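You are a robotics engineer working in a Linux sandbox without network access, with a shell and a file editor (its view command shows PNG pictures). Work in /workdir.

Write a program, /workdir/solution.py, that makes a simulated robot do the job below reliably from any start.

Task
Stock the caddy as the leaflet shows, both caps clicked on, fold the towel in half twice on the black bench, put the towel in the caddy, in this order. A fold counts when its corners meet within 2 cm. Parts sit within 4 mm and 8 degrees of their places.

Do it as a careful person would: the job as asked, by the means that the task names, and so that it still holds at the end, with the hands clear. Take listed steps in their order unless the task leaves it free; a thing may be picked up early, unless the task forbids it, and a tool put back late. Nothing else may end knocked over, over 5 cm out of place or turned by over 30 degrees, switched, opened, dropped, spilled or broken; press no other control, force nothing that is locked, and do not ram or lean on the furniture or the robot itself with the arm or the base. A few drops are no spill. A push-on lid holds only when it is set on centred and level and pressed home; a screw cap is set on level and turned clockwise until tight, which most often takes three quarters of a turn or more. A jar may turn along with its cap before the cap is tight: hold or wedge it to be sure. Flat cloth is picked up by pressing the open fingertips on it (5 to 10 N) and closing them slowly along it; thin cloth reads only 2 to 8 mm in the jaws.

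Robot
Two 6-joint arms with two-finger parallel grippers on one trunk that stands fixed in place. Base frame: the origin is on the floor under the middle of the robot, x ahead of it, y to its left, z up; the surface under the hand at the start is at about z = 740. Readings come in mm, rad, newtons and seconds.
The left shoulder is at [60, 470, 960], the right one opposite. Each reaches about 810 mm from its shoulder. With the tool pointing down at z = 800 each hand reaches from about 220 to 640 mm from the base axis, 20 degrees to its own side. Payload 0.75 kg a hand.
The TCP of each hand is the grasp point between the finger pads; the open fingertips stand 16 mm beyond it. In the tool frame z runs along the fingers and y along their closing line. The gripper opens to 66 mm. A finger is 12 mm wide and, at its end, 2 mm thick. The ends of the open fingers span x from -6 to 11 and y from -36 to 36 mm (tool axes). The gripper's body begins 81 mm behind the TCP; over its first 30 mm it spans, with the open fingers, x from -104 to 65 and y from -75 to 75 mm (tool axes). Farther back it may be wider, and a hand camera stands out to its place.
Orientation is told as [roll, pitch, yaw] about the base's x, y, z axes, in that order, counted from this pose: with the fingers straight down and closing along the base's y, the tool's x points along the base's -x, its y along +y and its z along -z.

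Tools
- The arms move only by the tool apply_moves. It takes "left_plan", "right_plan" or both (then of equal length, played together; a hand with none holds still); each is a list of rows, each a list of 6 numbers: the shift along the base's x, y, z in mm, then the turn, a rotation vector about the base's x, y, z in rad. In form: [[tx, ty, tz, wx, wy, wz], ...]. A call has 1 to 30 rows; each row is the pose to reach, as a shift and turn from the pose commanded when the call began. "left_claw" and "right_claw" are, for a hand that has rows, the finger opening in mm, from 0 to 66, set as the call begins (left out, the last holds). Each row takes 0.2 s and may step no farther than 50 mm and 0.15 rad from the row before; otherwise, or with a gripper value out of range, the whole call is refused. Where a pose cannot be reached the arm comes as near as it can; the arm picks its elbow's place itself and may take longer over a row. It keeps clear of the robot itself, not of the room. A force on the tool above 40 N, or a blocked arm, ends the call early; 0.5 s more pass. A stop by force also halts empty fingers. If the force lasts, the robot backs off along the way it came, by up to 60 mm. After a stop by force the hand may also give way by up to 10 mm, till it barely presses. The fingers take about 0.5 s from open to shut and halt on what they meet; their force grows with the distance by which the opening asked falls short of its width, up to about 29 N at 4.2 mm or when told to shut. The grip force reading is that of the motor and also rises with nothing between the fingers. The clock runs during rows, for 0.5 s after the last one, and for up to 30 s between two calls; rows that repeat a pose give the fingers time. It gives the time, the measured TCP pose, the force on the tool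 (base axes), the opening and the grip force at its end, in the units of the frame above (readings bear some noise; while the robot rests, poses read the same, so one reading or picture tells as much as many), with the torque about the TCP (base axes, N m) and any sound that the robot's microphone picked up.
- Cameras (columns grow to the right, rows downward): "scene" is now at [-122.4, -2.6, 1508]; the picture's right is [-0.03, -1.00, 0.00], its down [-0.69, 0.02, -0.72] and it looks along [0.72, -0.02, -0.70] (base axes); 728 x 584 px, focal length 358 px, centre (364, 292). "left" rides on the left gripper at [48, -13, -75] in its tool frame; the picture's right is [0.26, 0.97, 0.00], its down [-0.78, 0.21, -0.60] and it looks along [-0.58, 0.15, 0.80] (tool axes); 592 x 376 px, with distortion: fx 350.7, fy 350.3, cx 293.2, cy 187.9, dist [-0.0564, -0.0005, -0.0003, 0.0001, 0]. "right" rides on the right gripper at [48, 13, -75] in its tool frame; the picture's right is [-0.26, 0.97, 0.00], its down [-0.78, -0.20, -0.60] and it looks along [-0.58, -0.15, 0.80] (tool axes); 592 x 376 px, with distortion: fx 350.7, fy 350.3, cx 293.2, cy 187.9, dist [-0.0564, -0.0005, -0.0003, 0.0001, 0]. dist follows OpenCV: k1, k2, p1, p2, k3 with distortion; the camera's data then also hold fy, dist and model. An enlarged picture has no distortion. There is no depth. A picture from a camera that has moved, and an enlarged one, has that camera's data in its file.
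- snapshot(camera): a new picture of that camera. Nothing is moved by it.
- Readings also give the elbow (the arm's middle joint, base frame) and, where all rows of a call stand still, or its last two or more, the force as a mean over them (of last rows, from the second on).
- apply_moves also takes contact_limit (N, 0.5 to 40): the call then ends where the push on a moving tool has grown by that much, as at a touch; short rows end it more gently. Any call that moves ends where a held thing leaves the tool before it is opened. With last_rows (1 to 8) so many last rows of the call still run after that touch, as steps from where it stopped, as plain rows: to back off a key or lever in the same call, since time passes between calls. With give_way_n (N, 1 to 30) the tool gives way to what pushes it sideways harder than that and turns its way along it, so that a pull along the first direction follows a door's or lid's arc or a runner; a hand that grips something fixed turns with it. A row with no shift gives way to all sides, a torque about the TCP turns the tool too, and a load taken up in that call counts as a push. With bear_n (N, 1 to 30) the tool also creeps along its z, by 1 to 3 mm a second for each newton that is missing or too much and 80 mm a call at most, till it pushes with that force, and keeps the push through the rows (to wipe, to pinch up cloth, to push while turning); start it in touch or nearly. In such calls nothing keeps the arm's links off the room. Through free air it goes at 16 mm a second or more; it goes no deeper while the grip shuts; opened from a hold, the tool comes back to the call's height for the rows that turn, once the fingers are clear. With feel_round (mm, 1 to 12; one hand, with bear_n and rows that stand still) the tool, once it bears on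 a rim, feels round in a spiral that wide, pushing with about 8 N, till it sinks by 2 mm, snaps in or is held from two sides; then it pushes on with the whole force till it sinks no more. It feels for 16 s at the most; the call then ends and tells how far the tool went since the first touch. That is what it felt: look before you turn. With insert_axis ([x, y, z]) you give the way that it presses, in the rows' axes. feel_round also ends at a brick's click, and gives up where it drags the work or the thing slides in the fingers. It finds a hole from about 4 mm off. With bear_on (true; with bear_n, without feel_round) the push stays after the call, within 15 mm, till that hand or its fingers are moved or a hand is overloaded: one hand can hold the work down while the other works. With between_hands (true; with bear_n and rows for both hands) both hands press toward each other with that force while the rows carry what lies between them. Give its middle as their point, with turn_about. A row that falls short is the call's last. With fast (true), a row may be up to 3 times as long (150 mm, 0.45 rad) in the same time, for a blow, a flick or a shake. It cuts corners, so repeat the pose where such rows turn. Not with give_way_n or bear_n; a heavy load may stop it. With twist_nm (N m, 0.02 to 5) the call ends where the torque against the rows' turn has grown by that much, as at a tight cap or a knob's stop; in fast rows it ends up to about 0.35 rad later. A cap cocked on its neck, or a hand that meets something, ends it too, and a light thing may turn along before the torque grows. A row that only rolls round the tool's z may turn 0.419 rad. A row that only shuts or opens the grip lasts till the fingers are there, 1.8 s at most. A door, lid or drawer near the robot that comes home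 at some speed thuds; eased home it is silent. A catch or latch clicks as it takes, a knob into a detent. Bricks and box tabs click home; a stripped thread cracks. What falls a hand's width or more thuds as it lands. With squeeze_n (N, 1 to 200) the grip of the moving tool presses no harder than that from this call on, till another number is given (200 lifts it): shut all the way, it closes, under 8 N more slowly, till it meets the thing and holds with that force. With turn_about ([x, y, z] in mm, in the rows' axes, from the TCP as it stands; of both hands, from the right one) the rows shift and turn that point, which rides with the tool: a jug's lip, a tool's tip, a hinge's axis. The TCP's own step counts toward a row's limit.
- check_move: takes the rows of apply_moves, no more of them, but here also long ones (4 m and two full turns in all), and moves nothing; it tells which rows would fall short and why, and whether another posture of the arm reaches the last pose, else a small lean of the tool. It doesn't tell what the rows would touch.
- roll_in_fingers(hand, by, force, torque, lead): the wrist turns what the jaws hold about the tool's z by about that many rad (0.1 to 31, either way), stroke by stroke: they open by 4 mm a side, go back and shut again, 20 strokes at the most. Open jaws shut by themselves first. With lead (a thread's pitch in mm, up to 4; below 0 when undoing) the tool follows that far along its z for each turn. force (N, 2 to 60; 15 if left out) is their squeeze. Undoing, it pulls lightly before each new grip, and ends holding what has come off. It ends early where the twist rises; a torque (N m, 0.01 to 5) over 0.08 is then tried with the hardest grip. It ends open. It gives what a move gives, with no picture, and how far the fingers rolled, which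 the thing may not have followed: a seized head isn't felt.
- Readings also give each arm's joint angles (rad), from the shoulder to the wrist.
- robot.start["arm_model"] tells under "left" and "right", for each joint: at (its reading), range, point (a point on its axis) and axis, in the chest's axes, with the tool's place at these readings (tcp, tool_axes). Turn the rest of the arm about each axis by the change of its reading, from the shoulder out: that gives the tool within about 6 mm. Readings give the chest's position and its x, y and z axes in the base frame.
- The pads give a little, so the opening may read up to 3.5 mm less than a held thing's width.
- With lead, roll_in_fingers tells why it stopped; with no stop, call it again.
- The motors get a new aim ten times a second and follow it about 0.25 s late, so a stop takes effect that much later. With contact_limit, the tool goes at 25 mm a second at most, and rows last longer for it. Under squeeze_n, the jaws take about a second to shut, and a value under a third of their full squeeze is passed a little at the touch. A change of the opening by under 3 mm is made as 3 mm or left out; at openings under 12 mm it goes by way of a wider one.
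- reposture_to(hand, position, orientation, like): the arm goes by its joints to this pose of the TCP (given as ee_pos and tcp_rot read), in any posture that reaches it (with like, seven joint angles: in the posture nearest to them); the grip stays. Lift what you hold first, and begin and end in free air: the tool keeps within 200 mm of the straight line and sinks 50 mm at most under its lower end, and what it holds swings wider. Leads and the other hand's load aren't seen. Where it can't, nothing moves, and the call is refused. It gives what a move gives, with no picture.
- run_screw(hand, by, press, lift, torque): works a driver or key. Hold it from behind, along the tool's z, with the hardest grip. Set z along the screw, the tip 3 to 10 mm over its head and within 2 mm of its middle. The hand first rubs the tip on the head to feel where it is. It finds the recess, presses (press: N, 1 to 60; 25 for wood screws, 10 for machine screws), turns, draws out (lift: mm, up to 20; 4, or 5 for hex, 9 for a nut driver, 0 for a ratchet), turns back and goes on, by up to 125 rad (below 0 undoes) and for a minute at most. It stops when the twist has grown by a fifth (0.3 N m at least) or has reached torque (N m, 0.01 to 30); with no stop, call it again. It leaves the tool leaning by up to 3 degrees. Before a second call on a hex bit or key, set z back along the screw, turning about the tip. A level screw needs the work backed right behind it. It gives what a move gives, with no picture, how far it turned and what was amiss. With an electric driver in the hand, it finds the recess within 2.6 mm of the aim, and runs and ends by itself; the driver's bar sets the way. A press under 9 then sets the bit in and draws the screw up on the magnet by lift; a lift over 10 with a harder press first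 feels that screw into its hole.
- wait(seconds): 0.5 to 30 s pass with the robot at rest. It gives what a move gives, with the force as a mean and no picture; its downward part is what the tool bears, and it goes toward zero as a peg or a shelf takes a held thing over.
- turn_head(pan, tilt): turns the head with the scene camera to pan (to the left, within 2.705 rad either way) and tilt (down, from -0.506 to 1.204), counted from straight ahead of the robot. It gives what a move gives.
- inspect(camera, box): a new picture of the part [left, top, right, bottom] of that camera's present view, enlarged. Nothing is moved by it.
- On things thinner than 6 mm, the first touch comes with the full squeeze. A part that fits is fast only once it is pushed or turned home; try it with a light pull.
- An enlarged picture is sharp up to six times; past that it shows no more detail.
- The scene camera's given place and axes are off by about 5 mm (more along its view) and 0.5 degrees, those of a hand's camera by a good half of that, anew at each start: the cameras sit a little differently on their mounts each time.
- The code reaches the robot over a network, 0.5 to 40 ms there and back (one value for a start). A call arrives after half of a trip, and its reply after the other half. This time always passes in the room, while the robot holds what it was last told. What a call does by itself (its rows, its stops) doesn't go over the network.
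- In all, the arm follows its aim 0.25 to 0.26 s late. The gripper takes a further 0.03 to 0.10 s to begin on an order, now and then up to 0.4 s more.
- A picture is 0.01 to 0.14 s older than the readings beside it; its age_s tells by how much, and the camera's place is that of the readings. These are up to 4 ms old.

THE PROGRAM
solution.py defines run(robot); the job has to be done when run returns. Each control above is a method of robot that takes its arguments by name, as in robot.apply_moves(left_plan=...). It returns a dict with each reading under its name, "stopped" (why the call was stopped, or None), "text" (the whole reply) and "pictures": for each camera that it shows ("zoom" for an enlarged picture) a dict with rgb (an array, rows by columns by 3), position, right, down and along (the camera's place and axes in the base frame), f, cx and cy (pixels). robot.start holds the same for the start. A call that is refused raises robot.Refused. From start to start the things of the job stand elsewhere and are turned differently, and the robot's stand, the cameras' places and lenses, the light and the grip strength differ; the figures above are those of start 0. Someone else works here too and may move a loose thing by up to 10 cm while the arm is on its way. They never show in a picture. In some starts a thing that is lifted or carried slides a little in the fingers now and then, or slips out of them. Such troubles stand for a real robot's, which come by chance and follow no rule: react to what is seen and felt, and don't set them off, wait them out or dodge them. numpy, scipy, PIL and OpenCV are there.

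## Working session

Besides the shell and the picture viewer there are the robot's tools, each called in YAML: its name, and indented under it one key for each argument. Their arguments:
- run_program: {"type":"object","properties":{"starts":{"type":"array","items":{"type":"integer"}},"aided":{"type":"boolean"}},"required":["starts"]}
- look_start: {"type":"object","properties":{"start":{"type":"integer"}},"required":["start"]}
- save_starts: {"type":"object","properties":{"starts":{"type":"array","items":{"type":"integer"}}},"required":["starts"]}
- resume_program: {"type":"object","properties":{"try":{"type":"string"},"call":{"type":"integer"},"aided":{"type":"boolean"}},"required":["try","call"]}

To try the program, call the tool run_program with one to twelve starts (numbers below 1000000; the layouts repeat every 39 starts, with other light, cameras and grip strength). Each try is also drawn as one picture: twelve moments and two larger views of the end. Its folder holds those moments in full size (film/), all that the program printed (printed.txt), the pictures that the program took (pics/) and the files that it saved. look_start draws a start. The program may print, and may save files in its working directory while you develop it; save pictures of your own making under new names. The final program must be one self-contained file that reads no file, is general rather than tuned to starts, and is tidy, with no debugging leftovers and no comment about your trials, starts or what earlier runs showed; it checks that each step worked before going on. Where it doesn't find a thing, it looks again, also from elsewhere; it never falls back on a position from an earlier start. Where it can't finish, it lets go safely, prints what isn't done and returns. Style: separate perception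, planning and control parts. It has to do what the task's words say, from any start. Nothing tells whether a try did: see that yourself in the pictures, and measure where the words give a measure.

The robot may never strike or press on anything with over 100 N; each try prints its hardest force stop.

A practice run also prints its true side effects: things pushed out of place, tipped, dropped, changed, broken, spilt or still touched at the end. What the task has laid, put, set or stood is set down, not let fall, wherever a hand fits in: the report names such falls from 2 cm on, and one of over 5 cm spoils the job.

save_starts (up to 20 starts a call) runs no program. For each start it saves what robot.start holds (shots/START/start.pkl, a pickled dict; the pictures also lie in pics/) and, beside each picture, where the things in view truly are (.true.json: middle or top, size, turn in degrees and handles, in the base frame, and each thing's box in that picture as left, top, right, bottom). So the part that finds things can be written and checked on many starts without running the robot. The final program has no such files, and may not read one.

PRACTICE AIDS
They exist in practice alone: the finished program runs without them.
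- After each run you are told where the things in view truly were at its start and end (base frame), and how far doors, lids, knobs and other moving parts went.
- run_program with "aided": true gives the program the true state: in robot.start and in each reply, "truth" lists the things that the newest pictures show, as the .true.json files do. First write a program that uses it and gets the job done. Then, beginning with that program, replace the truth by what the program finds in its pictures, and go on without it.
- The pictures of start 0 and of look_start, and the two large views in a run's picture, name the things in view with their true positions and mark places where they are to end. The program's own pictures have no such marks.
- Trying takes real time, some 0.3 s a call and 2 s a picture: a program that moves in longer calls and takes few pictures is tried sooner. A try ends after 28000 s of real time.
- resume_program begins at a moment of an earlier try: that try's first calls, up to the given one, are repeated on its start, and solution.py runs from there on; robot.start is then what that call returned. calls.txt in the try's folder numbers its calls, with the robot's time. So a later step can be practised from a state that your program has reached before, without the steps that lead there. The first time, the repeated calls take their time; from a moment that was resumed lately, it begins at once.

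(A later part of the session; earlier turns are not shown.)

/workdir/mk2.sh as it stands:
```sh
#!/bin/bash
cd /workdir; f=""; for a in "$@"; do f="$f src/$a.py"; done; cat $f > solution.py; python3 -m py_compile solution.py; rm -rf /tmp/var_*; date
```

View /workdir/tmp/m.png

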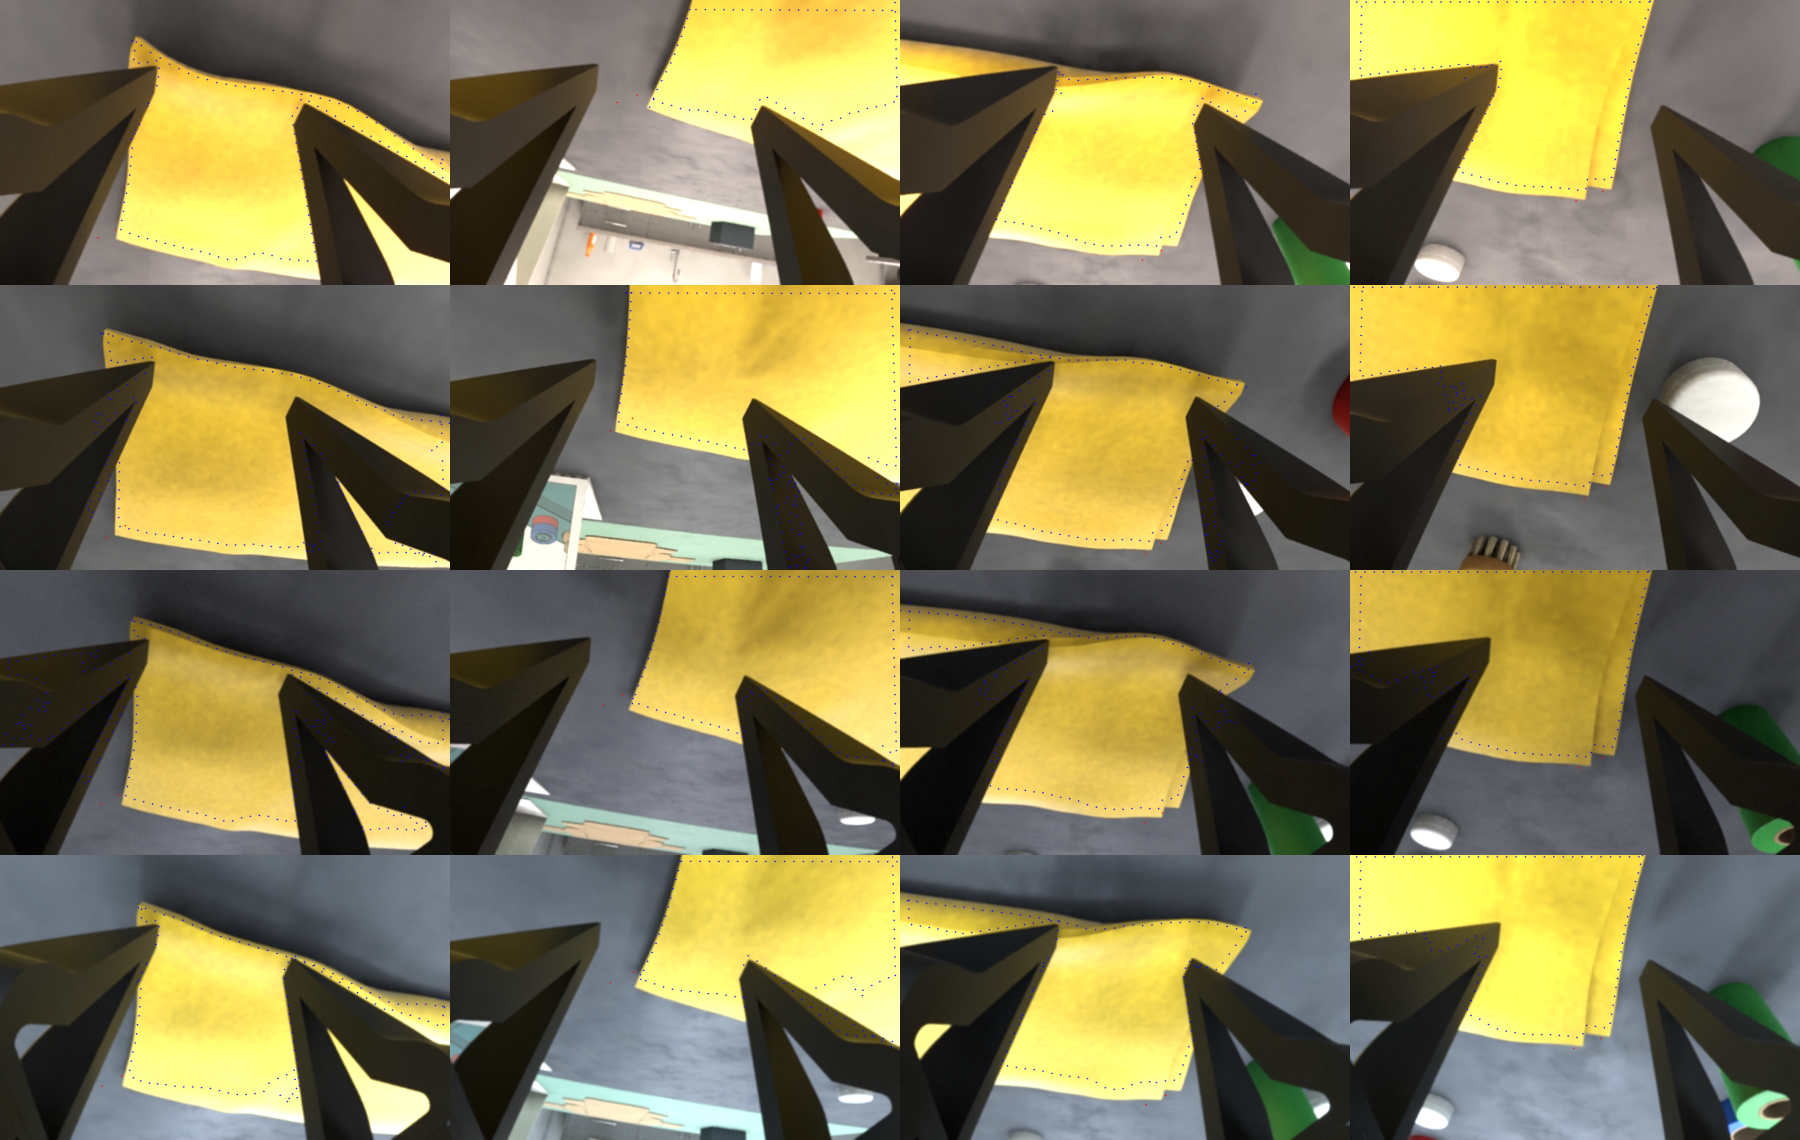

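```bash
cd /workdir; ls; ls src dev; wc -l src/*.py; cat mk3.sh; ls runs | tail -15
```

```text
__pycache__
dev
mk.sh
mk2.sh
mk3.sh
pics
runs
shots
solution.py
src
start0
tmp
dev:
base.py
cad.py
common.py
e1.py
e2.py
e3.py
e4.py
e5.py
ed.py
kin.py
mont.py
pics.py
pm.sh
res.sh
stage.py
tw.py
vis.py

src:
a_geom.py
b_view.py
c_fit.py
d_hand.py
dev.py
e_things.py
f_eyes.py
k_kin.py
m_plan.py
old_e_things.py
old_p_ctl.py
p_ctl.py
q_parts.py
r_cloth.py
s_job.py
x_a.py
x_b.py
x_c.py
x_d.py
x_dir.py
x_fold1.py
x_g.py
x_j.py
x_k.py
x_lib.py
x_mid.py
x_p.py
x_pinch.py
x_pk.py
x_s.py
x_scoop.py
x_v.py
x_w.py
    73 src/a_geom.py
    59 src/b_view.py
   194 src/c_fit.py
    42 src/d_hand.py
    82 src/dev.py
   241 src/e_things.py
    63 src/f_eyes.py
    83 src/k_kin.py
   153 src/m_plan.py
    93 src/old_e_things.py
   168 src/old_p_ctl.py
   180 src/p_ctl.py
   518 src/q_parts.py
   251 src/r_cloth.py
    71 src/s_job.py
     7 src/x_a.py
    31 src/x_b.py
    73 src/x_c.py
    74 src/x_d.py
    21 src/x_dir.py
    44 src/x_fold1.py
    15 src/x_g.py
     6 src/x_j.py
    35 src/x_k.py
    57 src/x_lib.py
    78 src/x_mid.py
    21 src/x_p.py
    35 src/x_pinch.py
    49 src/x_pk.py
    16 src/x_s.py
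    31 src/x_scoop.py
     4 src/x_v.py
     5 src/x_w.py
  2873 total
#!/bin/bash
cd /workdir; ./mk2.sh a_geom b_view c_fit d_hand e_things f_eyes dev k_kin m_plan p_ctl q_parts "$@"; python3 -m pyflakes solution.py 2>/dev/null | head
036_start452
036_start62
036_start9
037_start12
037_start13
037_start17
037_start26
037_start3
037_start31
037_start32
037_start35
037_start36
037_start5
037_start6
037_start8
```

```bash
cd /workdir; cat src/a_geom.py src/b_view.py src/c_fit.py src/d_hand.py
```

```text
"""Stocks the clean-up caddy, folds the towel twice and lays it in the caddy.

Lengths are in mm, angles in rad, places in the robot's base frame.
The file has four parts: geometry, perception, planning and control.
"""
import copy

import cv2
import numpy as np
from scipy.spatial.transform import Rotation

# ======================================================================
# Geometry
# ======================================================================

UP = np.array([0.0, 0.0, 1.0])
TOOL_DOWN = np.diag([-1.0, 1.0, -1.0])
SIDES = {"left": 1.0, "right": -1.0}


class Failure(Exception):
    """A step cannot be done."""


def vec(*values):
    return np.array(values, float)


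def norm(v):
    return float(np.linalg.norm(v))


def unit(v):
    return np.asarray(v, float) / max(norm(v), 1e-9)


def turn(w):
    """Rotation matrix of a rotation vector."""
    return cv2.Rodrigues(np.asarray(w, float))[0]


def turn_of(matrix):
    """Rotation vector of a rotation matrix."""
    return Rotation.from_matrix(matrix).as_rotvec()


def turn_between(a, b):
    """The smallest rotation that takes direction a to direction b."""
    axis = np.cross(unit(a), unit(b))
    return turn(unit(axis) * np.arctan2(norm(axis), unit(a) @ unit(b)))


def heading(v):
    return float(np.arctan2(v[1], v[0]))


def along(angle):
    return vec(np.cos(angle), np.sin(angle), 0.0)


def wrap(angle):
    return (angle + np.pi) % (2 * np.pi) - np.pi


def at_height(point, z):
    return vec(point[0], point[1], z)


def tool_axes(yaw, lean=0.0, roll=0.0):
    """Tool orientation: the fingers lean toward the heading yaw and close across it."""
    return turn([0, 0, yaw]) @ turn([0, -lean, 0]) @ turn([roll, 0, 0]) @ TOOL_DOWN


# ======================================================================
# Perception
# ======================================================================

class View:
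    """A picture together with its camera."""

    def __init__(self, picture, balance=(1.0, 1.0, 1.0)):
        self.eye = np.array(picture["position"], float)
        self.axes = turn(turn_of(np.array([picture["right"], picture["down"], picture["along"]], float).T))
        self.focal = vec(picture["f"], picture.get("fy", picture["f"]))
        self.centre = vec(picture["cx"], picture["cy"])
        self.bend = np.array(picture.get("dist", [0.0, 0.0]), float)[:2]
        self.size = np.array(picture["rgb"].shape[1::-1])
        self.rgb = cv2.GaussianBlur(picture["rgb"].astype(np.float32) * np.float32(balance), (0, 0), 0.8)
        self.tones = np.sqrt(self.rgb + 4)
        self.hue, self.saturation, self.value = cv2.split(cv2.cvtColor(self.rgb, cv2.COLOR_RGB2HSV))
        self.hidden = np.zeros(self.hue.shape, np.float32)

    def swell(self, flat):
        square = np.minimum((flat ** 2).sum(-1, keepdims=True), 2.5)
        return 1 + self.bend[0] * square + self.bend[1] * square ** 2

    def project(self, points):
        local = (np.asarray(points, float) - self.eye) @ self.axes
        flat = local[..., :2] / np.maximum(local[..., 2:], 1.0)
        return flat * self.swell(flat) * self.focal + self.centre

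    def rays(self, pixels):
        flat = bent = (np.asarray(pixels, float) - self.centre) / self.focal
        for _ in range(4):
            flat = bent / self.swell(flat)
        return np.concatenate([flat, np.ones_like(flat[..., :1])], -1) @ self.axes.T

    def at_level(self, pixels, z):
        """Where the rays through these pixels meet a level plane."""
        rays = self.rays(pixels)
        return self.eye + rays * (z - self.eye[2]) / np.minimum(rays[..., 2:], -1e-3)

    def scale(self, point):
        """Pixels to a mm at this point."""
        return self.focal[0] / max((point - self.eye) @ self.axes[:, 2], 20.0)

    def shows(self, pixels, margin=3):
        return ((pixels > margin) & (pixels < self.size - margin)).all(-1)

    @staticmethod
    def sample(image, pixels):
        grid = (pixels - 0.5).astype(np.float32).reshape(len(pixels), -1, 2)
        values = cv2.remap(image, grid, None, cv2.INTER_LINEAR, borderMode=cv2.BORDER_REPLICATE)
        return values.reshape(pixels.shape[:-1] + image.shape[2:])

    def tint(self, low, high, least_saturation, least_value=22.0):
        """From 0 to 1, how well each pixel's hue lies between low and high degrees."""
        away = np.abs((self.hue - (low + high) / 2 + 180) % 360 - 180) - (high - low) / 2
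        return (np.clip(0.5 - away / 4, 0, 1) * np.clip(0.5 + (self.saturation - least_saturation) / 0.1, 0, 1)
                * np.clip(0.5 + (self.value - least_value) / 10, 0, 1))


class Pose:
    """Where a thing's own frame lies."""

    def __init__(self, origin, axes=None):
        self.origin = np.array(origin, float)
        self.axes = np.eye(3) if axes is None else axes

    def __call__(self, points):
        return np.asarray(points, float) @ self.axes.T + self.origin

    def __matmul__(self, other):
        return Pose(self(other.origin), self.axes @ other.axes)

    def inverse(self):
        return Pose(-self.axes.T @ self.origin, self.axes.T)

    def shifted(self, shift):
        return Pose(self.origin + shift, self.axes)

    def turned(self, rotation, pivot):
        return Pose(rotation @ (self.origin - pivot) + pivot, rotation @ self.axes)

    @property
    def tilt(self):
        return float(np.arccos(np.clip(self.axes[2, 2], -1, 1)))


def edge_line(a, b, spacing=5.0):
    """Points along a straight edge, each with its direction."""
    a, b = np.array(a, float), np.array(b, float)
    count = max(2, int(norm(b - a) / spacing))
    shares = (np.arange(count)[:, None] + 0.5) / count
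    return np.hstack([a + (b - a) * shares, np.tile(unit(b - a), (count, 1))])


def edge_ring(centre, radius, count, first=0.0, last=2 * np.pi):
    """Points along a level arc, each with its direction."""
    angles = first + (last - first) * (np.arange(count) + 0.5) / count
    outward = np.stack([np.cos(angles), np.sin(angles), 0 * angles], 1)
    return np.hstack([centre + radius * outward, np.sign(last - first) * np.cross(UP, outward)])


def edge_pixels(view, edges, pose):
    """Where edge points fall in the picture, and the unit normals to their right."""
    pixels = view.project(pose(edges[:, :3]))
    ahead = view.project(pose(edges[:, :3] + 0.05 * edges[:, 3:])) - pixels
    ahead /= np.linalg.norm(ahead, axis=1, keepdims=True) + 1e-12
    return pixels, np.stack([-ahead[:, 1], ahead[:, 0]], 1)


def in_plain_sight(view, pixels):
    return view.shows(pixels) & (view.sample(view.hidden, pixels[:, None])[:, 0] < 0.01)


def find_edges(view, pixels, normals, width, likeness=None):
    """The best edge within so many pixels along each normal, and whether there is one.

    With a likeness map, edges count more where it falls off along the normal.
    """
    steps = np.arange(-width - 1, width + 1.01, 0.5)
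    line = pixels[:, None] + steps[:, None] * normals[:, None]
    aside = np.arange(-2, 3)[:, None] * (normals[:, ::-1] * [1, -1])[:, None, None]
    tones = view.sample(view.tones, line[:, :, None] + aside).mean(2)
    slope = np.linalg.norm(tones[:, 2:] - tones[:, :-2], axis=2)
    steps, line = steps[2:-2], line[:, 2:-2]
    before, here, after = slope[:, :-2], slope[:, 1:-1], slope[:, 2:]
    merit = (here >= before) & (here > after) & (here > 0.08)
    merit = merit * np.minimum(here, 0.6) * np.exp(-(steps / width) ** 2)
    if likeness is not None:
        step = 3 * normals[:, None]
        merit *= 0.25 + np.clip(view.sample(likeness, line - step) - view.sample(likeness, line + step), -0.2, 1)
    best = (np.arange(len(pixels)), merit.argmax(1))
    bend = np.minimum(before[best] - 2 * here[best] + after[best], -1e-9)
    found = line[best] + np.clip(0.25 * (before[best] - after[best]) / bend, -0.5, 0.5)[:, None] * normals
    return found, (merit[best] > 0) & in_plain_sight(view, found)


def fit_pose(view, model, guess, pivot, widths, slack, likeness=None):
    """Lay a model's edges on the picture's; gives the pose and how many edge points agree.

    model(eye) gives the edges as seen from there. slack is how far the guess may be off:
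    three turns about the pivot, then three shifts.
    """
    pose, change = guess, np.zeros(6)
    centre = guess(pivot)

    def changed(by):
        return guess.turned(turn(by[:3]), centre).shifted(by[3:])

    agreeing = seen = 0
    for width in widths:
        edges = model(pose.inverse()(view.eye))
        pixels, normals = edge_pixels(view, edges, pose)
        sighted = in_plain_sight(view, pixels)
        seen = int(sighted.sum())
        if seen < 8:
            return guess, 0, seen
        found, good = find_edges(view, pixels[sighted], normals[sighted], width, likeness)
        points, found, normals = edges[sighted, :3][good], found[good], normals[sighted][good]

        def misses(by):
            return ((view.project(changed(by)(points)) - found) * normals).sum(1)

        for _ in range(3):
            miss = misses(change)
            slopes = np.stack([(misses(change + 1e-4 * row) - miss) / 1e-4 for row in np.eye(6)], 1)
            weights = 1 / ((0.3 * width) ** 2 + miss ** 2) / 4
            prior = 1 / np.square(slack)
            change = change - np.linalg.solve(slopes.T @ (slopes * weights[:, None]) + np.diag(prior),
                                              slopes.T @ (weights * miss) + prior * change)
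        pose = changed(change)
        agreeing = int((np.abs(misses(change)) < 1.2).sum())
    return pose, agreeing, seen


def grid(*spans, step):
    """All shifts within these half spans along x, y and z."""
    ticks = [step * np.arange(-int(span / step), int(span / step) + 1) for span in spans]
    return np.stack(np.meshgrid(*ticks), -1).reshape(-1, 3)


def contrasts(view, edges, pose, shifts, likeness, depth):
    """For each shift of the pose, how much the likeness falls off across the edges, 1 at best."""
    normals = edge_pixels(view, edges, pose)[1] * max(2.0, depth * view.scale(pose(edges[:, :3].mean(0))))
    pixels = view.project(pose(edges[:, :3]) + shifts[:, None])
    sighted = view.shows(pixels) & (view.sample(view.hidden, pixels) < 0.01)
    fall = view.sample(likeness, pixels - normals) - view.sample(likeness, pixels + normals)
    if fall.ndim == 3:
        fall = np.linalg.norm(fall, axis=2)
    return (np.clip(fall, -1, 1) * sighted).sum(1) / np.maximum(sighted.sum(1), 0.5 * len(edges))


def search_pose(view, edges, guess, spans, step, likeness):
    """The shift of a guess at which the edges enclose the likeness best, and that contrast."""
    shifts = grid(*spans, step=step)
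    scores = contrasts(view, edges, guess, shifts, likeness, 0.8 * step)
    return guess.shifted(shifts[scores.argmax()]), float(scores.max())


class Solid:
    """A round thing, as convex pieces that each have a profile of (radius, height)."""

    def __init__(self, pieces, core=0.0):
        self.core = core
        self.radius = max(radius for piece in pieces for radius, _ in piece)
        self.height = max(height for piece in pieces for _, height in piece)
        self.middle = vec(0, 0, self.height / 2)
        self.clouds = [np.vstack([edge_ring(vec(0, 0, height), radius, 60)[:, :3] for radius, height in piece])
                       for piece in pieces]

    def flatten(self, points, eye):
        """Points as seen from the eye, on a plane through the middle."""
        sight = unit(self.middle - eye)
        right = unit(np.cross(sight, vec(0.013, 0.007, 1)))
        local = (points - eye) @ np.array([right, np.cross(sight, right), sight]).T
        return np.float32(local[:, :2] / np.maximum(local[:, 2:], 1) * norm(self.middle - eye))

    def hulls(self, eye):
        """Each piece's outline as a closed run of points."""
        return [cloud[cv2.convexHull(self.flatten(cloud, eye), returnPoints=False, clockwise=True)[:, 0]]
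                for cloud in self.clouds]

    def covers(self, points, eye, hulls):
        """Which points lie within the given outlines, as seen from the eye."""
        flat, within = self.flatten(points, eye), np.zeros(len(points), bool)
        for hull in hulls:
            corners = self.flatten(hull, eye)
            sides, offsets = np.roll(corners, -1, 0) - corners, flat[:, None] - corners
            within |= (sides[:, 0] * offsets[..., 1] - sides[:, 1] * offsets[..., 0] < 0).all(1)
        return within

    def edges(self, eye):
        """The outline and the rim of the core, running so that the body lies to the left."""
        hulls, runs = self.hulls(eye), []
        for i, hull in enumerate(hulls):
            hull = np.vstack([hull, hull[:1]])
            marks = np.r_[0, np.cumsum(np.linalg.norm(np.diff(self.flatten(hull, eye), axis=0), axis=1))]
            stations = np.linspace(0, marks[-1], 64, endpoint=False)
            behind, here, ahead = (np.stack([np.interp((stations + step) % marks[-1], marks, column)
                                             for column in hull.T], 1) for step in (-1, 0, 1))
            runs.append(np.hstack([here, (ahead - behind) / 2])[~self.covers(here, eye, hulls[:i] + hulls[i + 1:])])
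        if self.core and not 0 < eye[2] < self.height:
            above = eye[2] > 0
            runs.append(edge_ring(vec(0, 0, self.height * above), self.core, 32, 0, 2 * np.pi * (-1 if above else 1)))
        return np.vstack(runs)


def rounded(radius, low, high, below, above):
    """Profile of a cylinder whose lower and upper edges are rounded by these radii."""
    angles = np.linspace(0, np.pi / 2, 5)
    return ([(radius - below * (1 - np.sin(a)), low + below * (1 - np.cos(a))) for a in angles[:5 if below else 1]]
            + [(radius - above * (1 - np.cos(a)), high - above * (1 - np.sin(a))) for a in angles[:5 if above else 1]])


def finger_corners(opening, side):
    """A finger's outline in the tool frame, as the hand camera sees it: outer edge, tip, inner edge."""
    corners = np.array([[15.4, 17.8, -20.0], [8.5, 0.5, 16.3], [-1.5, 0.15, 15.3], [-20.8, 5.7, -35.0]])
    return (corners + [0, opening / 2, 0]) * [1, side, 1]


def finger_edges(opening):
    runs = []
    for side in (-1, 1):
        corners = finger_corners(opening, side)[::side]
        runs += [edge_line(a, b, min(2.6, norm(b - a) / 7))[1:-1] for a, b in zip(corners, corners[1:])]
    return np.vstack(runs)


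def find_mount(view, tool, opening):
    """Where the fingers appear in the tool frame: the error of the hand camera's given place."""
    edges, darkness = finger_edges(opening), -2 * np.log(view.value + 10)
    rough, contrast = search_pose(view, edges, tool, (8, 8, 10), 1.3, darkness)
    pose, agreeing, seen = fit_pose(view, lambda eye: edges, rough, vec(48, 0, -75), (5, 4, 3, 3),
                                    [0.005] * 3 + [3.0] * 3, darkness)
    return tool.inverse() @ pose if contrast > 0.6 and agreeing > 0.6 * seen else None


def hide_fingers(view, tool, opening):
    for side in (-1, 1):
        outer, near, far, inner = finger_corners(opening, side)
        wedge = [outer, near, far, inner, inner + [0, 0, -12], inner + [5, 60 * side, -12], outer + [6, 45 * side, 0]]
        pixels = np.int32(view.project(tool(wedge)))
        cv2.fillPoly(view.hidden, [pixels], 1.0)
        cv2.polylines(view.hidden, [pixels], True, 1.0, 9)


def grey_balance(picture):
    """Gains that take out a camera's colour cast."""
    view = View(picture)
    greys = view.rgb[(view.saturation < 0.22) & (view.value > 35) & (view.value < 160)]
    if len(greys) < 500:
        return np.ones(3)
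    grey = np.median(greys, 0)
    return np.clip(grey.mean() / grey, 0.88, 1.12)
```

```bash
cd /workdir; cat src/e_things.py src/f_eyes.py
```

```text
BENCH = 740.0
TOWEL_THICKNESS = 6.0


class Kind:
    """A kind of part: its shape and colour, its width in the jaws, the fingertips' height on it,
    and the gap to leave under it when it is let go."""

    def __init__(self, name, solid, tint, width, tips, gap):
        self.name, self.solid, self.tint = name, solid, tint
        self.width, self.tips, self.gap = width, tips, gap

    def likeness(self, view):
        if self.tint:
            return view.tint(*self.tint)
        return 2.2 * np.log(view.rgb.min(2) + 5)

    def mask(self, view):
        if self.tint:
            return view.tint(*self.tint) > 0.5
        return (view.saturation < 0.2) & (view.value > max(110.0, 1.5 * np.percentile(view.value, 30)))


TAPE = Solid([rounded(26.5, 0, 19, 0, 0)], core=17.8)
BRUSH = Kind("brush", Solid([rounded(15.9, 38.2, 56, 5, 5), rounded(22, 16.4, 30.4, 0.3, 4.8)]), (20, 40, 0.28), 31, 36, 2.5)
RED_TAPE = Kind("red tape", TAPE, (-20, 22, 0.3), 53, 6, 3.5)
BLUE_TAPE = Kind("blue tape", TAPE, (205, 250, 0.3), 53, 6, 3.5)
BAG_ROLL = Kind("bag roll", Solid([rounded(15.7, 0, 60, 0, 0)], core=7.9), (64, 152, 0.22), 31, 32, 2.5)
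CAP = Kind("cap", Solid([rounded(19, 0, 16.2, 0, 3.6)]), None, 37, 5.5, 6)


class Sighting:
    """A fitted pose, with how well the picture bears it out."""

    def __init__(self, kind, pose, contrast, agreeing, seen):
        self.kind, self.pose, self.contrast, self.seen = kind, pose, contrast, seen
        self.by_scene = True
        self.share = agreeing / max(seen, 1)
        self.quality = self.share * min(contrast, 1.0)
        self.sure = seen > 20 and (self.share > 0.6 and contrast > 0.45 or self.share > 0.72 and contrast > 0.15)

    @property
    def foot(self):
        return self.pose.origin

    @property
    def on_bench(self):
        return self.foot[2] < BENCH + 3


def fit_part(view, kind, guess, spans, slack):
    """Look for a part around a guess; slack is for its tilt, its place and its height."""
    solid, likeness, (tilt, aside, height) = kind.solid, kind.likeness(view), slack
    found = []
    for rough in (guess, search_pose(view, solid.edges(guess.inverse()(view.eye)), guess, spans, 2.0, likeness)[0]):
        widths = np.geomspace(max(5.0, 3.2 * view.scale(rough(solid.middle))), 3, 5).tolist() + [3]
        pose, agreeing, seen = fit_pose(view, solid.edges, rough, solid.middle, widths,
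                                        [tilt] * 3 + [aside, aside, height], likeness)
        contrast = contrasts(view, solid.edges(pose.inverse()(view.eye)), pose, np.zeros((1, 3)), likeness, 1.5)[0]
        found.append(Sighting(kind, pose, float(contrast), agreeing, seen))
    return max(found, key=lambda sighting: (sighting.sure, sighting.share + 0.15 * sighting.contrast))


def hide_part(view, kind, pose):
    for hull in kind.solid.hulls(pose.inverse()(view.eye)):
        pixels = np.int32(view.project(pose(hull)))
        cv2.fillPoly(view.hidden, [pixels], 1.0)
        cv2.polylines(view.hidden, [pixels], True, 1.0, 11)


def patches(view, mask, z, least, most):
    """Middles, at this height, of a mask's patches that measure between these areas."""
    mask = cv2.morphologyEx(np.uint8(mask & (view.hidden == 0)), cv2.MORPH_OPEN, np.ones((3, 3), np.uint8))
    _, _, stats, centres = cv2.connectedComponentsWithStats(mask)
    middles = view.at_level(centres[1:] + 0.5, z)
    return [middle for middle, area in zip(middles, stats[1:, cv2.CC_STAT_AREA])
            if least < area / view.scale(middle) ** 2 < most]


def find_parts(view, kind, ground):
    """Standing parts of one kind, the best seen first; ground(point) is the height there, or None."""
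    solid, found = kind.solid, []
    size = 2 * solid.radius * max(solid.height, solid.radius)
    for middle in patches(view, kind.mask(view), BENCH + 0.6 * solid.height, 0.12 * size, 4 * size):
        level = ground(middle)
        if level is not None:
            guess = Pose(at_height(view.at_level(view.project(middle), level + 0.6 * solid.height), level))
            sighting = fit_part(view, kind, guess, (26, 26, 0), (0.01, 8, 0.3))
            if sighting.share > 0.4 and sighting.contrast > 0.25:
                found.append(sighting)
    found.sort(key=lambda sighting: -sighting.quality)
    return [a for i, a in enumerate(found) if all(norm(a.foot - b.foot) > 2 * solid.radius - 8 for b in found[:i])]


def largest_outline(mask):
    """The pixels round a mask's largest patch, or None."""
    mask = cv2.morphologyEx(np.uint8(mask), cv2.MORPH_OPEN, np.ones((3, 3), np.uint8))
    contours = cv2.findContours(mask, cv2.RETR_EXTERNAL, cv2.CHAIN_APPROX_NONE)[0]
    best = max(contours, key=cv2.contourArea, default=None)
    return None if best is None or cv2.contourArea(best) < 400 else best[:, 0] + 0.5


def enclosing_box(points):
    """Middle, lengthwise direction, length and width of the smallest level box round these points."""
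    a, b, c, _ = np.c_[cv2.boxPoints(cv2.minAreaRect(np.float32(points[:, :2]))), np.zeros(4)]
    short, long = sorted([b - a, c - b], key=norm)
    return at_height((a + c) / 2, BENCH), unit(long), norm(long), norm(short)


# The caddy's frame has its origin on the bench under the middle of the tray, and x toward the pegs.
RIM, TRAY_FLOOR = 30.0, 4.0
TRAY_HALF = vec(117, 100)
WELL, THICK_PEG, THIN_PEG = vec(162.4, 72, RIM), vec(162.4, -4, RIM), vec(162.4, -74.6, RIM)
STUD = Solid([[(3.6, 0), (3.6, 7), (2.6, 8)]])
PEGS = [(Solid([[(15, 0), (15, 38.5), (13.5, 40)]]), THICK_PEG), (STUD, at_height(THICK_PEG, 70)),
        (Solid([[(5.7, 0), (5.7, 60.5), (4.7, 61.5)]]), THIN_PEG), (STUD, at_height(THIN_PEG, 91.5))]
RIM_LINES = [((-125, -105.9), (116, -105.9)), ((125, -108), (200.5, -108)), ((200.5, -108), (200.5, 108)),
             ((200.5, 108), (125, 108)), ((116, 105.9), (-125, 105.9)), ((-125, 105.9), (-125, -105.9)),
             ((122.1, -100), (122.1, 100))]
RIM_EDGES = np.vstack([edge_line((*a, RIM), (*b, RIM), 3.5)[1:-1] for a, b in RIM_LINES] + [edge_ring(WELL, 23.5, 40)])


class Seat:
    """A part's place in the caddy; top is the height of the rim or stud that it goes over."""

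    def __init__(self, name, kind, place, height, top):
        self.name, self.kind, self.foot, self.top = name, kind, at_height(place, height), top


LEAFLET = [Seat("the brush in the well", BRUSH, WELL, 12, RIM),
           Seat("the red tape on the thick peg", RED_TAPE, THICK_PEG, 30, 78),
           Seat("the blue tape on the thick peg", BLUE_TAPE, THICK_PEG, 49, 78),
           Seat("the bag roll on the thin peg", BAG_ROLL, THIN_PEG, 30, 99.5),
           Seat("a cap on the thin peg", CAP, THIN_PEG, 91.5, 99.5),
           Seat("a cap on the thick peg", CAP, THICK_PEG, 70, 78)]


def caddy_edges(eye, filled):
    """The caddy's edges that are seen from the eye, past its pegs and the parts on the filled seats."""
    runs = [RIM_EDGES] + [solid.edges(eye - foot)[::1 if solid.height > 20 else 3] + np.r_[foot, 0, 0, 0]
                          for solid, foot in PEGS]
    owners = np.repeat(np.arange(-1, len(PEGS)), [len(run) for run in runs])
    edges = np.vstack(runs)
    hidden = np.zeros(len(edges), bool)
    for i, (solid, foot) in enumerate(PEGS + [(seat.kind.solid, seat.foot) for seat in filled]):
        under = (edges[:, 2] < foot[2] + solid.height - 0.5) & (owners != i)
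        hidden[under] |= solid.covers(edges[under, :3] - foot, eye - foot, solid.hulls(eye - foot))
    return edges[~hidden]


def fit_caddy(view, filled, guess, pivot, span, slack):
    """Look for the caddy within span of a guess; slack is for its tilt, its turn, its place and its height."""
    edges = caddy_edges(guess.inverse()(view.eye), filled)
    edges = edges[view.shows(view.project(guess(edges[:, :3])), -60)]
    if len(edges) < 20:
        return Sighting(None, guess, 0.0, 0, 0)
    rough, contrast = search_pose(view, edges[::2], guess, (span, span, 0), 2.0, view.tones / 0.7)
    width = max(6.0, 4 * view.scale(guess(pivot)))
    tilt, yaw, aside, height = slack
    pose, agreeing, seen = fit_pose(view, lambda eye: caddy_edges(eye, filled), rough, pivot,
                                    np.geomspace(width, 3, 6).tolist() + [2.5],
                                    [tilt, tilt, yaw, aside, aside, height], caddy_tint(view))
    return Sighting(None, pose, contrast, agreeing, seen)


def refit_caddy(view, filled, guess):
    """Find the caddy in a view whose camera may be turned by some degrees."""
    slack = (0.06, 0.06, 12, 8)
    poses = [fit_caddy(view, filled, guess.turned(turn(yaw * UP), view.eye), THICK_PEG, 36, slack).pose
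             for yaw in np.linspace(-0.12, 0.12, 9)]
    return max((fit_caddy(view, filled, pose, THICK_PEG, 4, slack) for pose in poses), key=lambda found: found.share)


def caddy_tint(view):
    return view.tint(165, 203, 0.25)


def guess_caddy(view):
    """The caddy's rough pose, both ways round: where a box of its size covers most of its colour."""
    cells = np.stack(np.meshgrid(np.arange(100, 950, 6.0), np.arange(-700, 700, 6.0), BENCH + 0.7 * RIM), -1)[:, :, 0]
    pixels = view.project(cells)
    plan = view.sample(caddy_tint(view), pixels) * view.shows(pixels).astype(np.float32)
    x, y = np.meshgrid(*[np.arange(-216, 217, 6.0)] * 2)
    found = []
    for yaw in np.radians(np.arange(-90, 90, 3)):
        outside = np.maximum(np.abs(x * np.cos(yaw) + y * np.sin(yaw)) - 165, np.abs(y * np.cos(yaw) - x * np.sin(yaw)) - 110)
        box = np.float32((outside < 0) - 1.0 * ((outside > 6) & (outside < 24)))
        scores = cv2.filter2D(plan, -1, box / (outside < 0).sum(), borderType=cv2.BORDER_CONSTANT)
        found.append((scores.max(), yaw, scores.argmax()))
    score, yaw, cell = max(found)
    middle = at_height(cells.reshape(-1, 3)[cell], BENCH)
    return [Pose(middle - 38 * along(way), turn(way * UP)) for way in (yaw, yaw + np.pi) if score > 0.2]


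def towel_tint(view):
    return np.maximum(view.tint(39, 60, 0.45), view.tint(44, 66, 0.28, 190))


def hide_towel(view):
    view.hidden[cv2.dilate(np.uint8(towel_tint(view) > 0.5), np.ones((9, 9), np.uint8)) > 0] = 1.0


class Towel:
    """The outline of the towel, lying so many layers thick."""

    def __init__(self, view, layers=1, base=BENCH):
        pixels = largest_outline(towel_tint(view) > 0.5)
        if pixels is None:
            raise Failure("the towel is not to be seen")
        self.top = base + layers * TOWEL_THICKNESS
        outline = view.at_level(pixels, self.top)
        outward = np.cross(np.roll(outline, -6, 0) - np.roll(outline, 6, 0), UP)
        outward *= np.sign(((outline - outline.mean(0)) * outward).sum())
        facing = ((view.eye - outline) * outward).sum(1) > 0
        outline[facing] = view.at_level(pixels[facing], base + 1.5)
        self.outline = outline * [1, 1, 0] + self.top * UP
        self.sighted = in_plain_sight(view, pixels)
        self.polygon = np.float32(self.outline[:, :2])
        self.area = cv2.contourArea(self.polygon)
        middle, lengthwise, self.length, self.width = enclosing_box(self.outline)
        self.middle = at_height(middle, self.top)
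        self.left = max([lengthwise, -lengthwise, np.cross(UP, lengthwise), np.cross(lengthwise, UP)], key=lambda v: v[1])
        self.ahead = np.cross(self.left, UP)

    def corner(self, ahead, left):
        """The corner that lies farthest that way; each sign is 1 or -1."""
        return self.outline[np.argmax(self.outline @ (ahead * self.ahead + left * self.left))]

    def depth(self, point):
        """How far inside the outline a point lies; below 0 outside."""
        return cv2.pointPolygonTest(self.polygon, (float(point[0]), float(point[1])), True)

    def edge(self, point, way, half_width=10.0, span=40.0):
        """Where the line that runs this way through a point near the edge crosses it."""
        offsets = self.outline - point
        near = self.sighted & (np.abs(offsets @ np.cross(UP, way)) < half_width) & (np.abs(offsets @ way) < span)
        if near.sum() < 4:
            raise Failure("the towel's edge is not where it should be")
        return at_height(point + np.median(offsets[near] @ way) * way, self.top)


class Eyes:
    """The three cameras, with their colour casts and the hand cameras' mounting errors taken out."""

    def __init__(self, rig):
        self.rig = rig
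        pictures = {name: rig.readings.get("pictures", {}).get(name) or self.picture(name) for name in ("scene", *SIDES)}
        self.balance = {name: grey_balance(picture) for name, picture in pictures.items()}
        self.whole = View(pictures["scene"])
        self.mounts = {}

    def picture(self, camera):
        return self.rig.call("snapshot", camera=camera)["pictures"][camera]

    def scene(self, low, high):
        """The scene camera's view of the box between two corners, enlarged."""
        corners = [(x, y, z) for x in (low[0], high[0]) for y in (low[1], high[1]) for z in (low[2], high[2])]
        pixels = self.whole.project(corners)
        first = np.clip(pixels.min(0), 0, self.whole.size - 40)
        last = np.clip(pixels.max(0), first + 40, self.whole.size)
        picture = self.rig.call("inspect", camera="scene", box=[int(v) for v in (*first, *last)])["pictures"]["zoom"]
        return View(picture, self.balance["scene"])

    def around(self, point, half, height=60.0):
        return self.scene(point - [half, half, 0], point + [half, half, height])

    def hand(self, arm, skew=np.eye(3)):
        """A hand camera's view, the fingers blanked; skew is how the hand is turned from its reading."""
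        view = View(self.picture(arm.side), self.balance[arm.side])
        position, rotation = arm.pose()
        read, view.tool = Pose(position, rotation), Pose(position, skew @ rotation)
        if self.mounts.get(arm) is None:
            self.mounts[arm] = find_mount(view, read, arm.opening)
            dev_log("mount", arm.side, self.mounts[arm] and self.mounts[arm].origin)  # dev
        fix = view.tool @ (self.mounts[arm] or Pose(np.zeros(3))).inverse() @ read.inverse()
        view.eye, view.axes = fix(view.eye), fix.axes @ view.axes
        hide_fingers(view, view.tool, arm.opening)
        return view


class Offset:
    """How far an arm's readings lie from the scene camera's, learned where both have seen a part."""

    def __init__(self):
        self.places, self.shifts = [], []

    def learn(self, seen, read):
        if norm(read - seen) < 45:
            self.places.append(seen)
            self.shifts.append(read - seen)

    def __call__(self, point):
        """A point of the scene camera's, as the arm reads it."""
        if not self.places:
            return point
        shifts = np.array(self.shifts)
        usual = np.linalg.norm(shifts - np.median(shifts, 0), axis=1) < 16
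        if not usual.any():
            return point
        places = np.vstack([np.array(self.places)[usual], point])
        kinship = 100 + 64 * np.exp(-np.square(places[:, None] - places).sum(2) / (2 * 350.0 ** 2))
        return point + kinship[-1, :-1] @ np.linalg.solve(kinship[:-1, :-1] + 2 * np.eye(usual.sum()), shifts[usual])
```

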